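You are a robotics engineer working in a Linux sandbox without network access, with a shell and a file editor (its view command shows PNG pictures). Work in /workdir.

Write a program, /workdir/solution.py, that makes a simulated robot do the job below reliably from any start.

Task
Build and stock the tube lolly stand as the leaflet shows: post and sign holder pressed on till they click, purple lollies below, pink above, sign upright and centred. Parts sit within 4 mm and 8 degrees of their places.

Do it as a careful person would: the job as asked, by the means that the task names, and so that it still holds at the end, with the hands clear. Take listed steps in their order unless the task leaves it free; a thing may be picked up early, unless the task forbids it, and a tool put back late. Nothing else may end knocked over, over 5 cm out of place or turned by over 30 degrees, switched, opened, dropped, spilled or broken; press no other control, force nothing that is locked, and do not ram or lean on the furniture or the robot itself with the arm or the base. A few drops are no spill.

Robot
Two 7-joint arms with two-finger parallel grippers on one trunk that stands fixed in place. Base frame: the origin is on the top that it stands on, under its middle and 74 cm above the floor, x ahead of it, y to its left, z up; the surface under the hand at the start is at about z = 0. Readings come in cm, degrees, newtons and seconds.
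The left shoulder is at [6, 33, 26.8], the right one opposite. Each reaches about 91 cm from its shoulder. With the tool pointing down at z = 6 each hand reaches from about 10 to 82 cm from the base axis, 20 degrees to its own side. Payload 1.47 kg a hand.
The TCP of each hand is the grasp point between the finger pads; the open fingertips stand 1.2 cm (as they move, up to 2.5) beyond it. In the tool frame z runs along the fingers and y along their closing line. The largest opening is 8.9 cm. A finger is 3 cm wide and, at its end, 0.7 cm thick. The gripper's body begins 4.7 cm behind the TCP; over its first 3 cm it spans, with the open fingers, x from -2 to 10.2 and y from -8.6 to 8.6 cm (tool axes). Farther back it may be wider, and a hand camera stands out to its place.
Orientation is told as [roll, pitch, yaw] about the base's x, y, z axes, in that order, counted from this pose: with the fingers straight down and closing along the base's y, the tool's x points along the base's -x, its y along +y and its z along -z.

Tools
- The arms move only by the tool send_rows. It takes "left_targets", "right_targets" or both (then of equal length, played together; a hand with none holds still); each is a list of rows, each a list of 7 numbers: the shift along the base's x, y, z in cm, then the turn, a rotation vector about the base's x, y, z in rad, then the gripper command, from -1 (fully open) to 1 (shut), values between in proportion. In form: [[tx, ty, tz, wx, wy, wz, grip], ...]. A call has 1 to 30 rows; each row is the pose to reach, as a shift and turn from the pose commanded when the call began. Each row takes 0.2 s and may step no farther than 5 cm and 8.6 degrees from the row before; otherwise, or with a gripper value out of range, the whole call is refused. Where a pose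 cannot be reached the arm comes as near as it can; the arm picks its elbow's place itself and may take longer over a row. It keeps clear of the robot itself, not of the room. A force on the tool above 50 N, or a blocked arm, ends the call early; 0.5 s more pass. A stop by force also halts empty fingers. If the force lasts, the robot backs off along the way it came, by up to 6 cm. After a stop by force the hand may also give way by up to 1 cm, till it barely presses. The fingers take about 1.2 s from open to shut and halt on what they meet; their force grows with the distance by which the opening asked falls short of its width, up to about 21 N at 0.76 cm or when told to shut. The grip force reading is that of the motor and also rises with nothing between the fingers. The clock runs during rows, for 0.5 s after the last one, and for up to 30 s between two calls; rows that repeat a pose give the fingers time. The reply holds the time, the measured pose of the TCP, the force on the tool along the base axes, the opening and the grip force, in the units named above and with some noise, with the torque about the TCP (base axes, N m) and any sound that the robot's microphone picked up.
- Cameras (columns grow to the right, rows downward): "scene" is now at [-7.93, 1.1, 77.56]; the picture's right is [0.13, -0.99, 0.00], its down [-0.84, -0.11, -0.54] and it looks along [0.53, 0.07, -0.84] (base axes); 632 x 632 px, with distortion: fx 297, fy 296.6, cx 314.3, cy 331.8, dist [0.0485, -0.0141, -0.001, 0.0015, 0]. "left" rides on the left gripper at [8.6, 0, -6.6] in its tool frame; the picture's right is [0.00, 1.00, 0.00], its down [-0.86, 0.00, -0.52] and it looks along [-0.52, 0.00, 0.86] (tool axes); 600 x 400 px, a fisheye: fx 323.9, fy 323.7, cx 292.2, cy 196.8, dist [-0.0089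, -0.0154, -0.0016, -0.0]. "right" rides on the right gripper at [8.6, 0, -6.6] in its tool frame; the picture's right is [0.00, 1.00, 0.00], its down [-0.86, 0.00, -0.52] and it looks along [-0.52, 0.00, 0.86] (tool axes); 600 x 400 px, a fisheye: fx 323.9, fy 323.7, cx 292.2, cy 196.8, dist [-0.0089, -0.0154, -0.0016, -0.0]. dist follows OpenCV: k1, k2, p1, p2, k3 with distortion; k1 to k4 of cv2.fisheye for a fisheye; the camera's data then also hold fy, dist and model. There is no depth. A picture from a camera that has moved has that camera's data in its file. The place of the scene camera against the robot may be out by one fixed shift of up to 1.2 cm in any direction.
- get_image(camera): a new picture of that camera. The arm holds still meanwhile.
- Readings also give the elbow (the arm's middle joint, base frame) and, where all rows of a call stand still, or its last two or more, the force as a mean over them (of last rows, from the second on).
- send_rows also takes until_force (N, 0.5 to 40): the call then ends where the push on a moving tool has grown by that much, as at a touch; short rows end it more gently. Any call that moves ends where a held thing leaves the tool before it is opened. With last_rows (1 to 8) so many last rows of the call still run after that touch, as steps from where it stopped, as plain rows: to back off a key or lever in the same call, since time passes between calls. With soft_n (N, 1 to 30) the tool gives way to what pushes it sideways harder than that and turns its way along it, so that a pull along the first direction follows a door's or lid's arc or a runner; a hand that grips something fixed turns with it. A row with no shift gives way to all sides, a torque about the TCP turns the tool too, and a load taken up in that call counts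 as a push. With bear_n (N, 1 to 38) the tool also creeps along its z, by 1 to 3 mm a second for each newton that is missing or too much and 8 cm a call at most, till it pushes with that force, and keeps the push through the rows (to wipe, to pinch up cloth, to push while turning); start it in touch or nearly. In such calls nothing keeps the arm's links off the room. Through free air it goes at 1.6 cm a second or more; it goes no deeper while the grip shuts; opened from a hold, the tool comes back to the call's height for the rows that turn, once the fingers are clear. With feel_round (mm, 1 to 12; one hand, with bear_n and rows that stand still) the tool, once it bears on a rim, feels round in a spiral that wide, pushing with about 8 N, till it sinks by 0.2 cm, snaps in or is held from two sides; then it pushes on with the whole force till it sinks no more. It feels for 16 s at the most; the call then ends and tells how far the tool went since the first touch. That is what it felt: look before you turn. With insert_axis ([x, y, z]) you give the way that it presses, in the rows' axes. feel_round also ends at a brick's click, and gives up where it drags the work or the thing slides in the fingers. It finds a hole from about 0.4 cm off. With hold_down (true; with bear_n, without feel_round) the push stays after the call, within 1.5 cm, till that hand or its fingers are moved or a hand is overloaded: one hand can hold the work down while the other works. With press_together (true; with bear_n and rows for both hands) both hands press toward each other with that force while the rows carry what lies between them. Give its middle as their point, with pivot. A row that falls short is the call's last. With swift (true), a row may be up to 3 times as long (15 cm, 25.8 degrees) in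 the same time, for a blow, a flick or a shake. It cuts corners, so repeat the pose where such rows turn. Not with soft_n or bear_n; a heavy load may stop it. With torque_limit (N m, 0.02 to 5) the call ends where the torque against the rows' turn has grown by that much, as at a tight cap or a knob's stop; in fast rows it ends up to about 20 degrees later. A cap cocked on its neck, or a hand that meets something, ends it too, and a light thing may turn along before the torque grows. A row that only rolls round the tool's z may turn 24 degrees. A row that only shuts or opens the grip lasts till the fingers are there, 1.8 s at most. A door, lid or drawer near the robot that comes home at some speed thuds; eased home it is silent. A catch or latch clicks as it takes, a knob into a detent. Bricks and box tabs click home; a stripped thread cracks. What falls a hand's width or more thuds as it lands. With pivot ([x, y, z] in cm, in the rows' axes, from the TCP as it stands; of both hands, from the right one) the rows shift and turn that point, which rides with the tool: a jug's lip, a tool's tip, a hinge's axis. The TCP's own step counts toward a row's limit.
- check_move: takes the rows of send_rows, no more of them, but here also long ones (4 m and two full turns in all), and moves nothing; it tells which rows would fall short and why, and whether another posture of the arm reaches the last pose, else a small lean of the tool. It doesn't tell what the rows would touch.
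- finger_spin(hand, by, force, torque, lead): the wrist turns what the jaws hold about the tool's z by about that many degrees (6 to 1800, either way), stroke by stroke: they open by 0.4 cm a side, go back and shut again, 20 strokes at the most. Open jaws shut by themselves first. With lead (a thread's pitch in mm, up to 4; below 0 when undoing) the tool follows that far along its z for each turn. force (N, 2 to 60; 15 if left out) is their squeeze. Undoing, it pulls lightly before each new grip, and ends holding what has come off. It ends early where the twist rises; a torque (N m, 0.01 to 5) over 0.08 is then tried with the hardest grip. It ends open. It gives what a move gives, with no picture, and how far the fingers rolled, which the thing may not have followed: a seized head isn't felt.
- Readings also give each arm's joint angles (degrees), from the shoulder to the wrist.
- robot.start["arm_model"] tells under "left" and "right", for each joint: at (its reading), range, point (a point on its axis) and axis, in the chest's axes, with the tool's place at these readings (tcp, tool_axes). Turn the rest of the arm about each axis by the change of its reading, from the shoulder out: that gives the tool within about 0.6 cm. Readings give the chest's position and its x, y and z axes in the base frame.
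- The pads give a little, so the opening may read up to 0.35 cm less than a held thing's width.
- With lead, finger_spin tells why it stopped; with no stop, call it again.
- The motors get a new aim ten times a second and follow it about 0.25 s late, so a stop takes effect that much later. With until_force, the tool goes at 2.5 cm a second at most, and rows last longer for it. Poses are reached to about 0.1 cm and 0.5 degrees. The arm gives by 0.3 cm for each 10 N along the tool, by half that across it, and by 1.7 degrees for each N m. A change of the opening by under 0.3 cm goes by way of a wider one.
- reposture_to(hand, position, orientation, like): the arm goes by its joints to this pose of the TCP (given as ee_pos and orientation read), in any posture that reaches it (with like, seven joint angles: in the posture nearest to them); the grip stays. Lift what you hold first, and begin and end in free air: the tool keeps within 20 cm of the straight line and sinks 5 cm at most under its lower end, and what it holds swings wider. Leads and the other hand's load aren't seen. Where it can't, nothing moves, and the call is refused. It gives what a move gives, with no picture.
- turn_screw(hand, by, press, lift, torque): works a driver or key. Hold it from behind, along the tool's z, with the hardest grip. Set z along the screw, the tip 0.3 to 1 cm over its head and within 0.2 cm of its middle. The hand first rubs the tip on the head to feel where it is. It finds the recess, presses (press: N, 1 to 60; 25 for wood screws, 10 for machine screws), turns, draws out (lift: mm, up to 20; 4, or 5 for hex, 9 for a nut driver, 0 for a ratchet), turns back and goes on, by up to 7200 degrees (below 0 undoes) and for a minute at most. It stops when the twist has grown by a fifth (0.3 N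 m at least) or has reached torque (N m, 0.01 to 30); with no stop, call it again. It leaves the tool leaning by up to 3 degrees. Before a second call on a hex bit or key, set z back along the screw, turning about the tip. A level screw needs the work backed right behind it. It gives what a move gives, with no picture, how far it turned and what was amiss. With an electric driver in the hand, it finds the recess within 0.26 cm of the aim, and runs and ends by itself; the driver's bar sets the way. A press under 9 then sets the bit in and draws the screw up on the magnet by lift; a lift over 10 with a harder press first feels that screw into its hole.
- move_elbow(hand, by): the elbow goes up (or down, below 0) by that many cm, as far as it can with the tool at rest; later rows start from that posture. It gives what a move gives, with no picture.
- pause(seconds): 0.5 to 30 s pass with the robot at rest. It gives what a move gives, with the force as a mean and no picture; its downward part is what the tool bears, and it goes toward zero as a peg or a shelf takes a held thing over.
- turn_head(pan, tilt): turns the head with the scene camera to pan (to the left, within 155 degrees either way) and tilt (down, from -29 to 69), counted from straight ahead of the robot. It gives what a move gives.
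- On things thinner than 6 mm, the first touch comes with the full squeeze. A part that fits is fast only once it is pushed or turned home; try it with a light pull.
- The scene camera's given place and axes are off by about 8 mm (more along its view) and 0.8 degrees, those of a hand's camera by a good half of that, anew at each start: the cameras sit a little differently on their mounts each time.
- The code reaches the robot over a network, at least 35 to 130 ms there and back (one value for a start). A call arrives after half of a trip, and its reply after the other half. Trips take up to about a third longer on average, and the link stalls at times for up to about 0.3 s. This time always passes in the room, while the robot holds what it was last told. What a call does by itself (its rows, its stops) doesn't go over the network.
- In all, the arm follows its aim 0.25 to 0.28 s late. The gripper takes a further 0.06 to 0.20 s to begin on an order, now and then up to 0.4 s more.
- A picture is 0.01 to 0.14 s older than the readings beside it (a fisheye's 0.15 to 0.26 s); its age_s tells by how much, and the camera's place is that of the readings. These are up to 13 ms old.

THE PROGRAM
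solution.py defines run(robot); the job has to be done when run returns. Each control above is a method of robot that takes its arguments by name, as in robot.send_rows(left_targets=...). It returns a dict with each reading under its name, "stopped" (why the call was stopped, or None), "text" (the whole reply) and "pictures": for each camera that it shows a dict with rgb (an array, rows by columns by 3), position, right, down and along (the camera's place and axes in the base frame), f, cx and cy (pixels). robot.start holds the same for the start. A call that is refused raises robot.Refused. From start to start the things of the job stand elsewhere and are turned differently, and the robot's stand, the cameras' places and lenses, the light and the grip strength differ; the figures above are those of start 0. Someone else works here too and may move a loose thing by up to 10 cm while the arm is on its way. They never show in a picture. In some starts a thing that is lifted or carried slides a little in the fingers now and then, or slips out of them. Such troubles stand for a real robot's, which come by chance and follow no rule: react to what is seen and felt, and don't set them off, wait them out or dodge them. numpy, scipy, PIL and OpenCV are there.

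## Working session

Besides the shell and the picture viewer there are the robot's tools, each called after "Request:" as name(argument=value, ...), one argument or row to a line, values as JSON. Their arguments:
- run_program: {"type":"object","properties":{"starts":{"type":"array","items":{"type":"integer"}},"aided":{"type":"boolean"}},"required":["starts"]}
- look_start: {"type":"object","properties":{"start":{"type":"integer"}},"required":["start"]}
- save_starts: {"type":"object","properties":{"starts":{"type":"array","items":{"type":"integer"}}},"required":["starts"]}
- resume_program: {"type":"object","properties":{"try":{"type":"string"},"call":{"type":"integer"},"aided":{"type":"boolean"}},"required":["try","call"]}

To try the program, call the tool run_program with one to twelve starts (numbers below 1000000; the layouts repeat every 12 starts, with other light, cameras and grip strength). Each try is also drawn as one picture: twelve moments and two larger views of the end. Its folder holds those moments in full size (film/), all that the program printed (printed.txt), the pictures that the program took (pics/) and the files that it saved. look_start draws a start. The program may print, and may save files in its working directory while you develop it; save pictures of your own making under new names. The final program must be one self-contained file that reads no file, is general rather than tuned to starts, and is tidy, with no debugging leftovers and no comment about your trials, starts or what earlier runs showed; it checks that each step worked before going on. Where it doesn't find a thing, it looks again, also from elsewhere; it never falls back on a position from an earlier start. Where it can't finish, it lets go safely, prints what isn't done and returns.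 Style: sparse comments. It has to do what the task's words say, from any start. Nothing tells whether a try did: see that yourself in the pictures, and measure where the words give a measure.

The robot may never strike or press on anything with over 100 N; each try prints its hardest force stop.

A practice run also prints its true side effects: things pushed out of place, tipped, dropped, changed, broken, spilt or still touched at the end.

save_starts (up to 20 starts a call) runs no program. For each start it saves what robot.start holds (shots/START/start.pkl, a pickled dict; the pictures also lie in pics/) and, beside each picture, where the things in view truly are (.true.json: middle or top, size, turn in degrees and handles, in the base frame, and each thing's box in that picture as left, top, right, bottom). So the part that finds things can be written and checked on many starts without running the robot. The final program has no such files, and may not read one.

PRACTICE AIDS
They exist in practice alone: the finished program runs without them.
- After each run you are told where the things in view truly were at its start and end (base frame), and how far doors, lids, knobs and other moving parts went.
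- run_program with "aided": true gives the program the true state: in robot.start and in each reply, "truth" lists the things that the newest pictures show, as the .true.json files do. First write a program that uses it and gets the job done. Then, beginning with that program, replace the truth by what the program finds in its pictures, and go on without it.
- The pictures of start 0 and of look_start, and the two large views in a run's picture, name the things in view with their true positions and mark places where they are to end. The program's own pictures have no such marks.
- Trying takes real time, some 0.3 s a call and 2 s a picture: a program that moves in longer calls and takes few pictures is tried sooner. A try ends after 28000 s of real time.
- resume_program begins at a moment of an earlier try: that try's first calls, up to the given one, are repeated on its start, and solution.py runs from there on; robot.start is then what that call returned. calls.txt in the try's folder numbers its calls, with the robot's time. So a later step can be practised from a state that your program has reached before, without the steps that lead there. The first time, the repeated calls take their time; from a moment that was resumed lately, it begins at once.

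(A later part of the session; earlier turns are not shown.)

Request:
run_program(
  starts=[84,85,86,87,88,89,90,91],
  aided=true,
)

```text
start 84: the program ran to its end; ended at 1397 s after 627 calls; force stops 0; side effects: none; picture: runs/040_start84/film.png
truly, at the start (base frame, cm): weighted stand foot middle [36.8, -4.1, 1.9], turned 82.0 degrees; upper tier middle [35.0, 17.2, 1.2], turned 46.0 degrees; purple tube lolly middle [30.7, 51.3, 4.0], turned -66.0 degrees; purple tube lolly middle [48.6, 39.6, 4.0], turned -71.0 degrees; purple tube lolly middle [22.3, 19.3, 4.0], turned 115.0 degrees; purple tube lolly middle [46.8, 28.1, 4.0], turned 18.0 degrees; pink tube lolly middle [31.0, -16.5, 4.0], turned 3.0 degrees; pink tube lolly middle [37.7, -36.1, 4.0], turned -101.0 degrees; stand post middle [19.4, 11.4, 8.2], turned -108.0 degrees; leaflet middle [59.6, 10.8, 13.3], turned -90.0 degrees; grape lolly tray middle [33.0, 39.0, 1.1], turned -90.0 degrees; sign rest middle [20.5, -8.8, 1.0], turned -68.0 degrees; strawberry lolly tray middle [33.0, -25.0, 1.1], turned -90.0 degrees; parts block middle [18.4, 8.1, 1.3], turned -108.0 degrees; gumball refill box middle [57.0, 79.0, 5.0], turned -98.0 degrees
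truly, at the end (base frame, cm): weighted stand foot middle [36.8, -4.1, 1.9], turned 82.0 degrees; upper tier middle [36.8, -4.2, 13.8], turned -97.0 degrees; stand sign middle [20.5, -8.8, 5.1], turned -68.0 degrees; purple tube lolly middle [30.3, -3.2, 5.8], turned -149.0 degrees; purple tube lolly middle [37.8, 2.3, 5.8], turned -125.0 degrees; purple tube lolly middle [35.9, -10.7, 5.8], turned -100.0 degrees; purple tube lolly middle [43.3, -5.1, 5.8], turned 40.0 degrees; pink tube lolly middle [14.6, -18.0, 4.0], turned 124.0 degrees; pink tube lolly middle [31.0, -16.5, 4.0], turned 3.0 degrees; pink tube lolly middle [20.2, -16.9, 4.0], turned 93.0 degrees; pink tube lolly middle [37.7, -36.1, 4.0], turned -101.0 degrees; stand post middle [36.8, -4.1, 9.4], turned -98.0 degrees; sign holder middle [34.1, -4.0, 16.9], turned -102.0 degrees; grape lolly tray middle [33.0, 39.0, 1.1], turned -90.0 degrees; strawberry lolly tray middle [33.0, -25.0, 1.1], turned -90.0 degrees; leaflet middle [59.6, 10.8, 13.3], turned -90.0 degrees
Setback: the purple slipped out of the fingers.
Setback: the holder slipped out of the fingers.
Setback: no holder part was found.
Setback: no holder part was found.
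Setback: no holder part was found.
Setback: no holder part was found.
Setback: no holder part was found.
Setback: no holder part was found.
Setback: no holder part was found.
Setback: no holder part was found.
Setback: no holder part was found.
Not done: holder, pink, pink, pink, pink, sign, centring the sign
calls 628, real 1953 s, cpu 385 s

start 85: the program ran to its end; ended at 1995 s after 859 calls; force stops 0; side effects: none; picture: runs/040_start85/film.png
truly, at the start (base frame, cm): weighted stand foot middle [35.8, 6.4, 1.9], turned -90.0 degrees; upper tier middle [34.1, 23.3, 1.2], turned -98.0 degrees; stand sign middle [29.3, -8.8, 5.1], turned -123.0 degrees; purple tube lolly middle [19.4, 18.9, 4.0], turned 9.0 degrees; purple tube lolly middle [38.9, 50.4, 4.0], turned 110.0 degrees; purple tube lolly middle [13.8, 43.5, 4.0], turned 22.0 degrees; purple tube lolly middle [6.8, 12.1, 4.0], turned 19.0 degrees; pink tube lolly middle [48.2, -19.1, 4.0], turned -57.0 degrees; pink tube lolly middle [35.5, -33.9, 4.4], turned 132.0 degrees; pink tube lolly middle [29.3, -22.8, 4.4], turned -167.0 degrees; pink tube lolly middle [26.5, -16.5, 4.0], turned -11.0 degrees; stand post middle [20.3, 10.2, 8.2], turned -83.0 degrees; sign holder middle [23.6, -4.0, 0.8], turned 176.0 degrees; sign rest middle [29.3, -8.8, 1.0], turned -123.0 degrees; leaflet middle [57.8, 14.1, 13.3], turned -91.0 degrees; strawberry lolly tray middle [33.6, -29.0, 1.1], turned -102.0 degrees
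truly, at the end (base frame, cm): weighted stand foot middle [35.8, 6.4, 1.9], turned -90.0 degrees; upper tier middle [35.8, 6.5, 13.8], turned -91.0 degrees; stand sign middle [34.1, -6.7, 5.5], turned 165.0 degrees; purple tube lolly middle [42.3, 6.3, 5.8], turned -97.0 degrees; purple tube lolly middle [35.8, -0.2, 5.8], turned 165.0 degrees; purple tube lolly middle [35.8, 13.1, 5.8], turned -53.0 degrees; purple tube lolly middle [29.2, 6.5, 5.8], turned 18.0 degrees; pink tube lolly middle [32.8, 3.6, 17.0], turned -43.0 degrees; pink tube lolly middle [38.6, 3.5, 17.0], turned -79.0 degrees; pink tube lolly middle [32.9, 9.4, 17.0], turned 12.0 degrees; pink tube lolly middle [38.7, 9.4, 17.0], turned 109.0 degrees; stand post middle [35.8, 6.4, 9.4], turned 90.0 degrees; sign holder middle [35.8, 6.4, 19.0], turned -90.0 degrees; strawberry lolly tray middle [33.6, -29.0, 1.1], turned -102.0 degrees; leaflet middle [57.8, 14.1, 13.3], turned -91.0 degrees; grape lolly tray middle [33.0, 39.0, 1.1], turned -90.0 degrees
Setback: the purple slipped out of the fingers.
Setback: the post slipped out of the fingers.
Setback: the sign slipped out of the fingers.
Setback: no sign part was found.
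Setback: no sign part was found.
Setback: no sign part was found.
Setback: no sign part was found.
Setback: no sign part was found.
Setback: no sign part was found.
Setback: no sign part was found.
Setback: no sign part was found.
Setback: no sign part was found.
Not done: sign, centring the sign
calls 860, real 2801 s, cpu 625 s

start 86: the program ran to its end; ended at 1854 s after 677 calls; force stops 0; side effects: none; picture: runs/040_start86/film.png
truly, at the start (base frame, cm): weighted stand foot middle [35.1, 10.8, 1.9], turned -93.0 degrees; upper tier middle [24.6, 28.4, 1.2], turned -79.0 degrees; stand sign middle [22.2, -6.0, 5.1], turned -91.0 degrees; purple tube lolly middle [39.0, 24.0, 4.0], turned -86.0 degrees; purple tube lolly middle [12.8, 24.4, 4.0], turned -122.0 degrees; purple tube lolly middle [52.7, 31.3, 4.0], turned 41.0 degrees; purple tube lolly middle [44.7, 54.0, 4.0], turned 117.0 degrees; pink tube lolly middle [14.5, 0.4, 4.0], turned -29.0 degrees; pink tube lolly middle [15.6, -13.9, 4.0], turned 21.0 degrees; pink tube lolly middle [39.2, -9.5, 4.0], turned -131.0 degrees; pink tube lolly middle [23.5, -16.8, 4.0], turned -7.0 degrees; stand post middle [18.5, 15.8, 8.2], turned -94.0 degrees; sign holder middle [31.0, -3.1, 3.9], turned 98.0 degrees; leaflet middle [56.4, 4.4, 13.3], turned -90.0 degrees; grape lolly tray middle [33.0, 44.0, 1.1], turned -90.0 degrees; strawberry lolly tray middle [36.6, -17.4, 1.1], turned -104.0 degrees
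truly, at the end (base frame, cm): weighted stand foot middle [35.1, 10.8, 1.9], turned -93.0 degrees; upper tier middle [24.6, 28.5, 1.2], turned -79.0 degrees; stand sign middle [22.2, -6.0, 5.1], turned -91.0 degrees; purple tube lolly middle [28.2, 10.8, 5.9], turned -65.0 degrees; purple tube lolly middle [34.9, 4.2, 5.8], turned -140.0 degrees; purple tube lolly middle [41.7, 10.5, 5.8], turned -82.0 degrees; purple tube lolly middle [35.5, 17.4, 5.8], turned 54.0 degrees; pink tube lolly middle [14.5, 0.4, 4.0], turned -29.0 degrees; pink tube lolly middle [15.6, -13.9, 4.0], turned 21.0 degrees; pink tube lolly middle [39.2, -9.5, 4.0], turned -131.0 degrees; pink tube lolly middle [23.5, -16.8, 4.0], turned -7.0 degrees; stand post middle [32.1, -34.1, 1.3], turned 90.0 degrees; sign holder middle [31.0, -3.1, 3.9], turned 98.0 degrees; grape lolly tray middle [33.0, 44.0, 1.1], turned -90.0 degrees; strawberry lolly tray middle [36.6, -17.4, 1.1], turned -104.0 degrees
Setback: the purple slipped out of the fingers.
Setback: the purple slipped out of the fingers.
Setback: the purple slipped out of the fingers.
Setback: the post slipped out of the fingers.
Setback: the fingers shut to 2.6 cm on the post part.
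Setback: the fingers shut to 2.6 cm on the post part.
Not done: post, tier, holder, pink, pink, pink, pink, sign, centring the sign
calls 678, real 2250 s, cpu 499 s

start 87: the program ran to its end; ended at 2049 s after 898 calls; force stops 0; side effects: none; picture: runs/040_start87/film.png
truly, at the start (base frame, cm): weighted stand foot middle [36.8, 5.2, 1.9], turned -97.0 degrees; upper tier middle [17.5, 23.2, 1.2], turned 96.0 degrees; stand sign middle [16.3, -14.7, 5.1], turned -63.0 degrees; purple tube lolly middle [54.4, 40.1, 4.0], turned -158.0 degrees; purple tube lolly middle [15.2, 13.3, 4.0], turned 74.0 degrees; purple tube lolly middle [31.8, 32.2, 4.4], turned -62.0 degrees; purple tube lolly middle [33.9, 19.6, 4.0], turned 64.0 degrees; pink tube lolly middle [50.0, -23.4, 4.0], turned 96.0 degrees; pink tube lolly middle [45.5, -28.9, 4.0], turned -65.0 degrees; pink tube lolly middle [37.4, -10.2, 4.0], turned 164.0 degrees; pink tube lolly middle [33.7, -16.1, 4.0], turned -132.0 degrees; stand post middle [21.8, 6.5, 8.2], turned -91.0 degrees; sign holder middle [14.3, -4.8, 3.9], turned 36.0 degrees; leaflet middle [59.2, 3.5, 13.3], turned -94.0 degrees; grape lolly tray middle [37.3, 30.8, 1.1], turned -89.0 degrees; strawberry lolly tray middle [33.0, -30.0, 1.1], turned -90.0 degrees
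truly, at the end (base frame, cm): weighted stand foot middle [36.8, 5.2, 1.9], turned -97.0 degrees; upper tier middle [36.9, 5.2, 13.8], turned 84.0 degrees; stand sign middle [32.2, -10.7, 0.2], turned 19.0 degrees; purple tube lolly middle [30.3, 6.0, 5.8], turned 120.0 degrees; purple tube lolly middle [36.1, -1.3, 5.8], turned 37.0 degrees; purple tube lolly middle [37.7, 11.7, 5.8], turned -69.0 degrees; purple tube lolly middle [43.4, 4.5, 5.8], turned -52.0 degrees; pink tube lolly middle [40.1, 7.8, 17.0], turned -151.0 degrees; pink tube lolly middle [39.4, 2.0, 17.0], turned 46.0 degrees; pink tube lolly middle [34.3, 8.4, 17.0], turned 158.0 degrees; pink tube lolly middle [33.7, 2.6, 17.0], turned -152.0 degrees; stand post middle [36.8, 5.2, 9.4], turned -97.0 degrees; sign holder middle [36.8, 5.2, 19.0], turned -97.0 degrees; grape lolly tray middle [37.3, 30.8, 1.1], turned -89.0 degrees; strawberry lolly tray middle [33.0, -30.0, 1.1], turned -90.0 degrees
Setback: the purple slipped out of the fingers.
Setback: the purple slipped out of the fingers.
Setback: the holder slipped out of the fingers.
Setback: the sign slipped out of the fingers.
Setback: no way was found to grasp the sign part.
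Setback: no way was found to grasp the sign part.
Setback: no way was found to grasp the sign part.
Setback: no way was found to grasp the sign part.
Setback: no way was found to grasp the sign part.
Setback: no way was found to grasp the sign part.
Setback: no way was found to grasp the sign part.
Setback: no way was found to grasp the sign part.
Setback: no way was found to grasp the sign part.
Not done: sign, centring the sign
calls 899, real 2200 s, cpu 340 s

start 88: the program ran to its end; ended at 3049 s after 1300 calls; force stops 0; side effects: none; picture: runs/040_start88/film.png
truly, at the start (base frame, cm): weighted stand foot middle [34.1, 5.9, 1.9], turned -92.0 degrees; upper tier middle [17.0, 18.2, 1.2], turned 78.0 degrees; stand sign middle [24.7, -12.5, 5.1], turned -104.0 degrees; purple tube lolly middle [30.1, 20.1, 4.0], turned -30.0 degrees; purple tube lolly middle [42.7, 18.6, 4.0], turned 75.0 degrees; purple tube lolly middle [22.9, 31.2, 4.0], turned 60.0 degrees; purple tube lolly middle [46.5, 34.2, 4.4], turned 64.0 degrees; pink tube lolly middle [37.9, -9.8, 4.0], turned 22.0 degrees; pink tube lolly middle [17.8, -15.4, 4.0], turned -168.0 degrees; pink tube lolly middle [6.3, -22.3, 4.0], turned -104.0 degrees; pink tube lolly middle [39.5, -16.0, 4.0], turned -118.0 degrees; stand post middle [17.0, 4.8, 8.2], turned -99.0 degrees; sign holder middle [47.1, -14.0, 3.9], turned -41.0 degrees; leaflet middle [61.6, -7.7, 13.3], turned -90.0 degrees; grape lolly tray middle [41.8, 32.3, 1.1], turned -84.0 degrees; sign rest middle [24.7, -12.5, 1.0], turned -104.0 degrees
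truly, at the end (base frame, cm): weighted stand foot middle [34.1, 5.9, 1.9], turned -92.0 degrees; upper tier middle [34.1, 5.9, 13.8], turned -91.0 degrees; stand sign middle [25.2, -12.6, 5.1], turned -104.0 degrees; purple tube lolly middle [27.5, 6.1, 5.8], turned -14.0 degrees; purple tube lolly middle [33.9, -0.7, 5.8], turned 44.0 degrees; purple tube lolly middle [40.7, 5.7, 5.8], turned 28.0 degrees; purple tube lolly middle [34.2, 12.6, 5.8], turned 45.0 degrees; pink tube lolly middle [31.2, 3.1, 17.0], turned 162.0 degrees; pink tube lolly middle [37.0, 3.0, 17.0], turned 177.0 degrees; pink tube lolly middle [31.2, 8.9, 17.0], turned -46.0 degrees; pink tube lolly middle [40.2, -11.6, 1.1], turned 150.0 degrees; stand post middle [34.1, 5.9, 9.4], turned -92.0 degrees; sign holder middle [34.1, 5.9, 19.0], turned -92.0 degrees; leaflet middle [61.6, -7.7, 13.3], turned -90.0 degrees; grape lolly tray middle [41.8, 32.5, 1.1], turned -84.0 degrees; sign rest middle [24.7, -12.5, 1.0], turned -104.0 degrees
Setback: the purple slipped out of the fingers.
Setback: the purple slipped out of the fingers.
Setback: the post slipped out of the fingers.
Setback: the post part is not where it was.
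Setback: the fingers met something on their way to the post part.
Setback: the post part is not where it was.
Setback: the post part is not where it was.
Setback: the post part is not where it was.
Setback: the fingers met something on their way to the post part.
Setback: the fingers shut to 2.5 cm on the post part.
Setback: the tier slipped out of the fingers.
Setback: the holder slipped out of the fingers.
Setback: the pink slipped out of the fingers.
Setback: the pink slipped out of the fingers.
Setback: the pink part is not where it was.
Setback: the pink part is not where it was.
Setback: the fingers met something on their way to the pink part.
RuntimeError: call limit
calls 1301, real 3697 s, cpu 1034 s

start 89: the program ran to its end; ended at 1352 s after 504 calls; force stops 0; side effects: none; picture: runs/040_start89/film.png
truly, at the start (base frame, cm): weighted stand foot middle [37.4, 5.3, 1.9], turned -82.0 degrees; upper tier middle [25.0, 24.3, 1.2], turned -92.0 degrees; stand sign middle [21.2, -15.0, 5.1], turned -91.0 degrees; purple tube lolly middle [46.1, 28.6, 4.0], turned 133.0 degrees; purple tube lolly middle [42.2, 22.3, 4.0], turned -62.0 degrees; purple tube lolly middle [34.3, 21.3, 4.0], turned 108.0 degrees; pink tube lolly middle [40.1, -9.1, 4.0], turned -176.0 degrees; pink tube lolly middle [34.5, -7.7, 4.0], turned 3.0 degrees; pink tube lolly middle [23.3, -3.9, 4.0], turned 44.0 degrees; pink tube lolly middle [25.3, -35.9, 4.0], turned -159.0 degrees; stand post middle [17.8, 10.2, 8.2], turned -77.0 degrees; sign holder middle [10.4, -5.2, 3.9], turned -163.0 degrees; grape lolly tray middle [33.0, 39.0, 1.1], turned -90.0 degrees; leaflet middle [59.7, 9.2, 13.3], turned -91.0 degrees; strawberry lolly tray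 middle [33.0, -25.0, 1.1], turned -90.0 degrees; parts block middle [18.6, 6.8, 1.3], turned -77.0 degrees
truly, at the end (base frame, cm): weighted stand foot middle [37.4, 5.3, 1.9], turned -82.0 degrees; upper tier middle [25.0, 24.3, 1.2], turned -92.0 degrees; stand sign middle [21.2, -15.0, 5.1], turned -91.0 degrees; purple tube lolly middle [30.9, 4.4, 5.8], turned 36.0 degrees; purple tube lolly middle [44.0, 6.3, 5.8], turned -117.0 degrees; purple tube lolly middle [47.2, 5.8, 1.1], turned -2.0 degrees; purple tube lolly middle [36.5, 11.9, 5.8], turned 101.0 degrees; pink tube lolly middle [40.1, -9.1, 4.0], turned -176.0 degrees; pink tube lolly middle [34.5, -7.7, 4.0], turned 3.0 degrees; pink tube lolly middle [23.3, -3.9, 4.0], turned 44.0 degrees; pink tube lolly middle [25.3, -35.9, 4.0], turned -159.0 degrees; stand post middle [17.8, 10.2, 8.2], turned -77.0 degrees; sign holder middle [10.4, -5.2, 3.9], turned -163.0 degrees; grape lolly tray middle [33.0, 39.0, 1.1], turned -90.0 degrees; strawberry lolly tray middle [33.0, -25.0, 1.1], turned -90.0 degrees; leaflet middle [59.7, 9.2, 13.3], turned -91.0 degrees
Setback: the purple slipped out of the fingers.
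Setback: no way was found to grasp the purple part.
Setback: no way was found to grasp the purple part.
Setback: no way was found to grasp the purple part.
Setback: no way was found to grasp the purple part.
Setback: no way was found to grasp the purple part.
Setback: no way was found to grasp the purple part.
Setback: no way was found to grasp the purple part.
Setback: no way was found to grasp the purple part.
Setback: no way was found to grasp the purple part.
Setback: no way was found to grasp the purple part.
Not done: purple, post, tier, holder, pink, pink, pink, pink, sign, centring the sign
calls 505, real 2949 s, cpu 1005 s

start 90: the program ran to its end; ended at 1316 s after 501 calls; force stops 0; side effects: none; picture: runs/040_start90/film.png
truly, at the start (base frame, cm): weighted stand foot middle [35.7, 1.4, 1.9], turned 94.0 degrees; upper tier middle [35.9, 19.0, 1.2], turned -86.0 degrees; stand sign middle [19.8, -8.0, 5.1], turned -85.0 degrees; purple tube lolly middle [25.0, 27.0, 4.0], turned 69.0 degrees; purple tube lolly middle [13.2, 25.9, 4.0], turned -121.0 degrees; purple tube lolly middle [45.0, 31.3, 4.0], turned 2.0 degrees; purple tube lolly middle [20.5, 42.7, 4.0], turned 96.0 degrees; pink tube lolly middle [22.9, -19.1, 4.0], turned -123.0 degrees; pink tube lolly middle [44.1, -14.5, 4.0], turned -27.0 degrees; pink tube lolly middle [49.3, -31.6, 4.0], turned 40.0 degrees; pink tube lolly middle [10.8, -2.9, 4.0], turned -123.0 degrees; stand post middle [18.9, 9.7, 8.2], turned -71.0 degrees; sign holder middle [23.2, 17.9, 3.9], turned -82.0 degrees; leaflet middle [58.5, 3.2, 13.3], turned -92.0 degrees; grape lolly tray middle [33.0, 39.0, 1.1], turned -90.0 degrees; sign rest middle [19.8, -8.0, 1.0],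 turned -85.0 degrees
truly, at the end (base frame, cm): weighted stand foot middle [35.7, 1.4, 1.9], turned 94.0 degrees; upper tier middle [35.7, 19.0, 1.2], turned -87.0 degrees; stand sign middle [19.8, -8.0, 5.1], turned -85.0 degrees; purple tube lolly middle [29.2, 0.9, 5.8], turned 13.0 degrees; purple tube lolly middle [42.3, 1.9, 5.8], turned 138.0 degrees; purple tube lolly middle [35.3, 7.9, 5.8], turned -38.0 degrees; purple tube lolly middle [48.2, 17.8, 1.1], turned -1.0 degrees; pink tube lolly middle [22.9, -19.1, 4.0], turned -123.0 degrees; pink tube lolly middle [44.1, -14.5, 4.0], turned -27.0 degrees; pink tube lolly middle [49.3, -31.6, 4.0], turned 40.0 degrees; pink tube lolly middle [10.8, -2.9, 4.0], turned -123.0 degrees; stand post middle [18.9, 9.7, 8.2], turned -71.0 degrees; sign holder middle [23.2, 17.9, 3.9], turned -82.0 degrees; grape lolly tray middle [33.0, 39.0, 1.1], turned -90.0 degrees; strawberry lolly tray middle [33.0, -25.0, 1.1], turned -90.0 degrees
Setback: the purple slipped out of the fingers.
Setback: no way was found to grasp the purple part.
Setback: no way was found to grasp the purple part.
Setback: no way was found to grasp the purple part.
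Setback: no way was found to grasp the purple part.
Setback: no way was found to grasp the purple part.
Setback: no way was found to grasp the purple part.
Setback: no way was found to grasp the purple part.
Setback: no way was found to grasp the purple part.
Setback: no way was found to grasp the purple part.
Setback: no way was found to grasp the purple part.
Not done: purple, post, tier, holder, pink, pink, pink, pink, sign, centring the sign
calls 502, real 2757 s, cpu 905 s

start 91: the program ran to its end; ended at 1878 s after 820 calls; force stops 0; side effects: none; picture: runs/040_start91/film.png
truly, at the start (base frame, cm): weighted stand foot middle [39.5, 4.4, 1.9], turned -3.0 degrees; upper tier middle [38.0, 22.4, 1.2], turned 177.0 degrees; stand sign middle [13.3, 2.7, 5.1], turned -98.0 degrees; purple tube lolly middle [39.2, 38.0, 4.4], turned 35.0 degrees; purple tube lolly middle [51.6, 37.8, 4.0], turned 59.0 degrees; purple tube lolly middle [9.9, 25.6, 4.0], turned -162.0 degrees; purple tube lolly middle [32.0, 54.0, 4.0], turned -80.0 degrees; pink tube lolly middle [20.8, -11.9, 4.0], turned 109.0 degrees; pink tube lolly middle [27.2, 1.0, 4.0], turned 80.0 degrees; pink tube lolly middle [14.9, -13.5, 4.0], turned -56.0 degrees; pink tube lolly middle [27.4, -12.5, 4.0], turned -94.0 degrees; stand post middle [16.8, 20.1, 8.2], turned -60.0 degrees; sign holder middle [24.3, 8.5, 1.7], turned -58.0 degrees; grape lolly tray middle [35.8, 39.4, 1.1], turned -91.0 degrees; leaflet middle [61.0, 4.2, 13.3], turned -90.0 degrees; strawberry lolly tray middle [33.0, -25.0, 1.1], turned -90.0 degrees
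truly, at the end (base frame, cm): weighted stand foot middle [39.5, 4.4, 1.9], turned -3.0 degrees; upper tier middle [39.4, 4.4, 13.8], turned 180.0 degrees; stand sign middle [39.5, 4.7, 25.8], turned 177.0 degrees; purple tube lolly middle [32.9, 4.7, 5.8], turned 62.0 degrees; purple tube lolly middle [39.2, -2.2, 5.8], turned -37.0 degrees; purple tube lolly middle [46.1, 4.2, 5.8], turned 174.0 degrees; purple tube lolly middle [39.8, 11.1, 5.8], turned -143.0 degrees; pink tube lolly middle [42.4, 7.3, 17.0], turned -27.0 degrees; pink tube lolly middle [36.6, 7.3, 17.0], turned 154.0 degrees; pink tube lolly middle [36.5, 1.5, 17.0], turned 66.0 degrees; pink tube lolly middle [42.3, 1.5, 17.0], turned -154.0 degrees; stand post middle [39.5, 4.4, 9.4], turned -2.0 degrees; sign holder middle [39.5, 4.5, 19.0], turned -3.0 degrees; grape lolly tray middle [35.8, 39.4, 1.1], turned -91.0 degrees; strawberry lolly tray middle [32.9, -25.3, 1.1], turned -91.0 degrees
Setback: the post slipped out of the fingers.
Setback: the purple slipped out of the fingers.
Setback: the holder slipped out of the fingers.
Setback: the sign slipped out of the fingers.
Setback: the pink slipped out of the fingers.
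Setback: the pink slipped out of the fingers.
The stand is built and stocked.
calls 821, real 2903 s, cpu 799 s
```

```bash
cd /workdir
for s in 84 85 86 87 88 89 90 91; do echo "== $s"; grep -E "DROP|^ *[0-9]+ +! |PICK.*lean [1-9]|^ *[0-9]+ {5,}(purple|pink|post|tier|holder|sign) " runs/040_start$s/dev.txt | grep -v "slipped" | awk '{k=$0; sub(/^ *[0-9]+/,"",k); if(!(k in seen)){seen[k]=1;print}}' | cut -c1-125 | head -34; done
```

```text
== 84
  56       post  [19.44 11.41  0.8 ] lean 0 err[ 0.04  0.01 -0.05  7.32  0.  ]
  56       holder  [ 3.51 17.2   0.  ] lean 0 err[ 0.11 -0.    0.    4.38  0.  ]
 140 DROP purple [28.56 12.05 18.41]
 177       purple  [28.76 13.32  1.07] lean 88 err[-0.03  0.06  0.09  0.   -1.74]
 177 PICK purple right [28.76 13.32  1.07] lean 88 cost 5.5 pitch 90
 203 PICK purple right [15.73 24.    1.07] lean 90 cost 5.5 pitch 45
 298 DROP holder [33.72 -3.94 22.9 ]
== 85
  57       post  [20.23 10.15  0.8 ] lean 0 err[-0.07 -0.05 -0.05  8.11  0.  ]
  57       holder  [23.69 -0.05  0.88] lean 91 err[-0.15  0.05  0.    0.5  -0.93]
  68 DROP purple [40.42 46.46 11.8 ]
 105       purple  [42.15 49.57  1.8 ] lean 95 err[-0.14 -0.09  0.33  0.    5.25]
 179 PICK purple left [42.15 49.57  1.8 ] lean 95 cost 6.3 pitch 90
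 210 PICK purple right [15.73 22.    1.05] lean 90 cost 5.8 pitch 60
 260 DROP post [26.12  7.89 13.87]
 297       post  [26.07  7.86  0.8 ] lean 0 err[-0.03 -0.04  0.75 -1.66  0.  ]
 297       purple seated [35.22  0.21  1.8 ] lean 0 err[-0.28  0.11 -0.1   0.   -6.  ]
 353 PICK holder left [23.69 -0.05  0.88] lean 91 cost 11.7 pitch 90
 383 PICK holder left [27.93 18.42  0.81] lean 90 cost 4.7 pitch 60
 533 DROP sign [34.9  -2.39 25.51]
 570       purple seated [35.22  0.21  1.8 ] lean 0 err[-0.58  0.41  0.    0.    0.  ]
== 86
  61       post  [18.56 15.92  0.8 ] lean 0 err[ 0.06  0.12 -0.05 -6.5   0.  ]
  72 DROP purple [33.36 15.56 12.56]
 120       purple  [26.22 20.78  1.07] lean 89 err[-0.05  0.    0.01  0.   -0.57]
 172 PICK purple left [26.22 20.78  1.07] lean 89 cost 5.7 pitch 45
 195 DROP purple [26.79 16.37 12.44]
 242       purple  [29.68 24.22  1.21] lean 91 err[ 0.   -0.02  0.04  0.    1.03]
 242 PICK purple left [29.68 24.22  1.21] lean 91 cost 4.5 pitch 45
 320       purple  [28.46 10.47  1.89] lean 0 err[-0.04 -0.13 -0.01  0.   -8.  ]
 386 DROP post [29.7  11.66 14.36]
 433       post  [29.67 12.94  3.74] lean 103 err[ 0.03  0.1   0.08 -0.26  0.1 ]
 433 PICK post right [29.67 12.94  3.74] lean 103 cost 14.2 pitch 90
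 461 PICK post right [ 24.76 -34.     1.3 ] lean 90 cost 6.4 pitch 60
 475 PICK post right [ 24.58 -34.01   1.15] lean 89 cost 8.1 pitch 45
 495   ! pick the fingers shut to 2.6 cm on the post part
 541       post  [ 24.56 -34.03   1.15] lean 89 err[-0.19 -0.01 -0.01 -0.35 -0.08]
 541       purple seated [28.49 11.22  1.8 ] lean 0 err[ 0.29  0.42 -0.1   0.   -8.  ]
 541 PICK post right [ 24.56 -34.03   1.15] lean 89 cost 9.9 pitch 45
 554 PICK post right [ 24.76 -34.03   1.24] lean 89 cost 10.1 pitch 60
 567 PICK post right [ 24.6  -33.99   1.15] lean 89 cost 9.7 pitch 45
 580 PICK post right [ 24.75 -34.02   1.22] lean 89 cost 13.9 pitch 45
 593 PICK post right [ 24.63 -34.07   1.21] lean 89 cost 9.7 pitch 45
 660       post  [ 24.75 -34.09   1.11] lean 88 err[-0.    0.03  0.03  0.57 -0.7 ]
 660 PICK post right [ 24.75 -34.09   1.11] lean 88 cost 12.7 pitch 45
== 87
  59       post  [21.8   6.45  0.8 ] lean 0 err[ 0.   -0.05 -0.05  7.42  0.  ]
  70 DROP purple [36.19 15.3  12.79]
 113       purple  [36.68 15.59  1.07] lean 88 err[-0.14  0.02  0.13  0.   -2.29]
 124 DROP purple [54.35 36.08 23.62]
 169       purple  [52.58 37.6   1.07] lean 88 err[ 0.   -0.04  0.13  0.   -2.35]
 224 PICK purple left [52.58 37.6   1.07] lean 88 cost 3.0 pitch 60
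 260 PICK purple left [36.68 15.59  1.07] lean 88 cost 7.2 pitch 60
 374 DROP holder [27.29 -1.61 17.63]
 563 DROP sign [30.48 -6.   23.9 ]
 608       sign  [30.72 -6.51  0.34] lean 91 err[-0.05 -0.07  0.06 -0.43  1.06]
== 88
  56       post  [16.98  4.71  0.8 ] lean 0 err[-0.02 -0.09 -0.05 -6.65  0.  ]
  93 DROP purple [33.52 14.02 13.  ]
 136       purple  [32.49 14.78  1.07] lean 87 err[-0.03 -0.09  0.16  0.   -2.73]
 147 DROP purple [37.5  14.1  12.95]
 192       purple  [32.58 14.85  1.07] lean 87 err[ 0.03 -0.06  0.18  0.   -3.05]
 192       purple  [44.57 11.17  1.07] lean 90 err[-0.12 -0.09 -0.02  0.   -0.2 ]
 213 PICK purple left [44.57 11.17  1.07] lean 90 cost 4.9 pitch 60
 248 PICK purple right [32.58 14.85  1.07] lean 87 cost 15.2 pitch 60
 320 DROP post [30.65  4.98 13.77]
 363       post  [30.75  4.84  0.8 ] lean 0 err[ 0.05 -0.16 -1.05  5.44  0.  ]
 370   ! pick the post part is not where it was
 412       post  [30.88  4.62  0.8 ] lean 0 err[  0.18  -0.38  -1.05 -63.81   0.  ]
 425   ! pick the fingers met something on their way to the post part
 459       post  [30.74  4.96  0.8 ] lean 0 err[ 0.04 -0.04 -1.05 -5.07  0.  ]
 506       post  [30.73  4.91  0.8 ] lean 0 err[  0.03  -0.09  -1.05 -71.54   0.  ]
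 547       post  [30.78  4.95  0.8 ] lean 0 err[ 0.08 -0.05 -1.05 45.57  0.  ]
 594       post  [30.73  4.87  0.8 ] lean 0 err[ 0.03 -0.13 -1.05  1.7   0.  ]
 647       post  [30.7   5.01  0.8 ] lean 0 err[ 0.    0.01 -1.05  0.78  0.  ]
 662   ! pick the fingers shut to 2.5 cm on the post part
 704       post  [30.45  4.56  0.8 ] lean 0 err[ 0.05 -0.24 -1.05  2.69  0.  ]
 748 DROP tier [20.71  9.52 14.13]
 791       tier  [17.87 11.51  1.39] lean 14 err[0.   0.   0.05 0.15 0.23]
 791 PICK tier right [17.87 11.51  1.39] lean 14 cost 4.7 pitch 15
 841 DROP holder [ 46.43 -11.2   12.71]
 923 DROP pink [37.67  1.55 27.09]
 966       pink  [ 37.93 -10.28   1.19] lean 91 err[-0.06  0.02  0.04  0.    0.79]
 966       pink  [32.5  -6.78  1.13] lean 90 err[0.   0.06 0.01 0.   0.2 ]
 988 PICK pink right [32.5  -6.78  1.13] lean 90 cost 4.4 pitch 45
1011 DROP pink [20.2  -7.72 12.22]
1054       pink  [ 20.12 -10.09   1.18] lean 91 err[ 0.08 -0.05  0.03  0.    0.73]
1054 PICK pink right [ 37.93 -10.28   1.19] lean 91 cost 5.5 pitch 60
1109 PICK pink left [ 20.12 -10.09   1.18] lean 91 cost 8.3 pitch 120
1125   ! pick the pink part is not where it was
1166       pink  [ 19.98 -10.26   1.39] lean 92 err[-0.   -0.1   0.13  0.    2.32]
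== 89
  58       post  [17.79 10.15  0.8 ] lean 0 err[-0.01 -0.05 -0.05  4.29  0.  ]
  58       holder  [10.33 -5.25  0.  ] lean 0 err[-0.07 -0.05  0.   -4.82  0.  ]
 115 DROP purple [44.21  9.87 12.95]
 152       purple  [47.34  9.85  1.07] lean 88 err[-0.04  0.05  0.08  0.   -1.63]
== 90
 119 DROP purple [42.16 23.23 16.47]
 156       purple  [48.27 21.77  1.07] lean 89 err[ 0.01 -0.03  0.04  0.   -1.07]
== 91
  56       holder  [22.26 11.88  1.05] lean 81 err[-0.02  0.11 -0.01 -2.82 -0.48]
 143 DROP post [42.26 -7.36 21.51]
 182       post  [42.32 -7.3   0.8 ] lean 0 err[-0.08  0.1   0.75  8.15  0.  ]
 194 DROP purple [22.79  8.31 12.2 ]
 239       purple  [20.17  6.97  1.59] lean 94 err[-0.01  0.25  0.23  0.    3.71]
 239       holder  [22.26 11.88  1.05] lean 81 err[-0.02  0.21 -0.01 -1.82 -0.48]
 239 PICK holder right [22.26 11.88  1.05] lean 81 cost 4.0 pitch 90
 259 DROP holder [42.65 -1.65 23.78]
 299       post  [35.07 -8.57  1.17] lean 89 err[-0.03  0.18 -0.01  1.97  0.06]
 299       holder  [ 33.63 -12.27   1.01] lean 81 err[ 0.    0.12 -0.12 -3.71  0.49]
 315 DROP sign [ 41.   -32.43  31.13]
 361 PICK purple right [20.17  6.97  1.59] lean 94 cost 9.9 pitch 60
 395 PICK post right [35.07 -8.57  1.17] lean 89 cost 8.8 pitch 45
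 452 PICK holder left [ 33.63 -12.27   1.01] lean 81 cost 4.6 pitch 90
 480 PICK holder right [46.14 22.01  2.  ] lean 90 cost 4.6 pitch 60
 658       pink  [25.55 -8.58  1.07] lean 90 err[-0.03  0.07 -0.01  0.   -0.35]
 658 PICK pink left [25.55 -8.58  1.07] lean 90 cost 4.6 pitch 120
 678 DROP pink [26.76  4.03 16.98]
 724       pink  [38.05 25.52  1.09] lean 90 err[ 0.05  0.1   0.    0.   -0.26]
 724 PICK pink left [38.05 25.52  1.09] lean 90 cost 7.5 pitch 60
```

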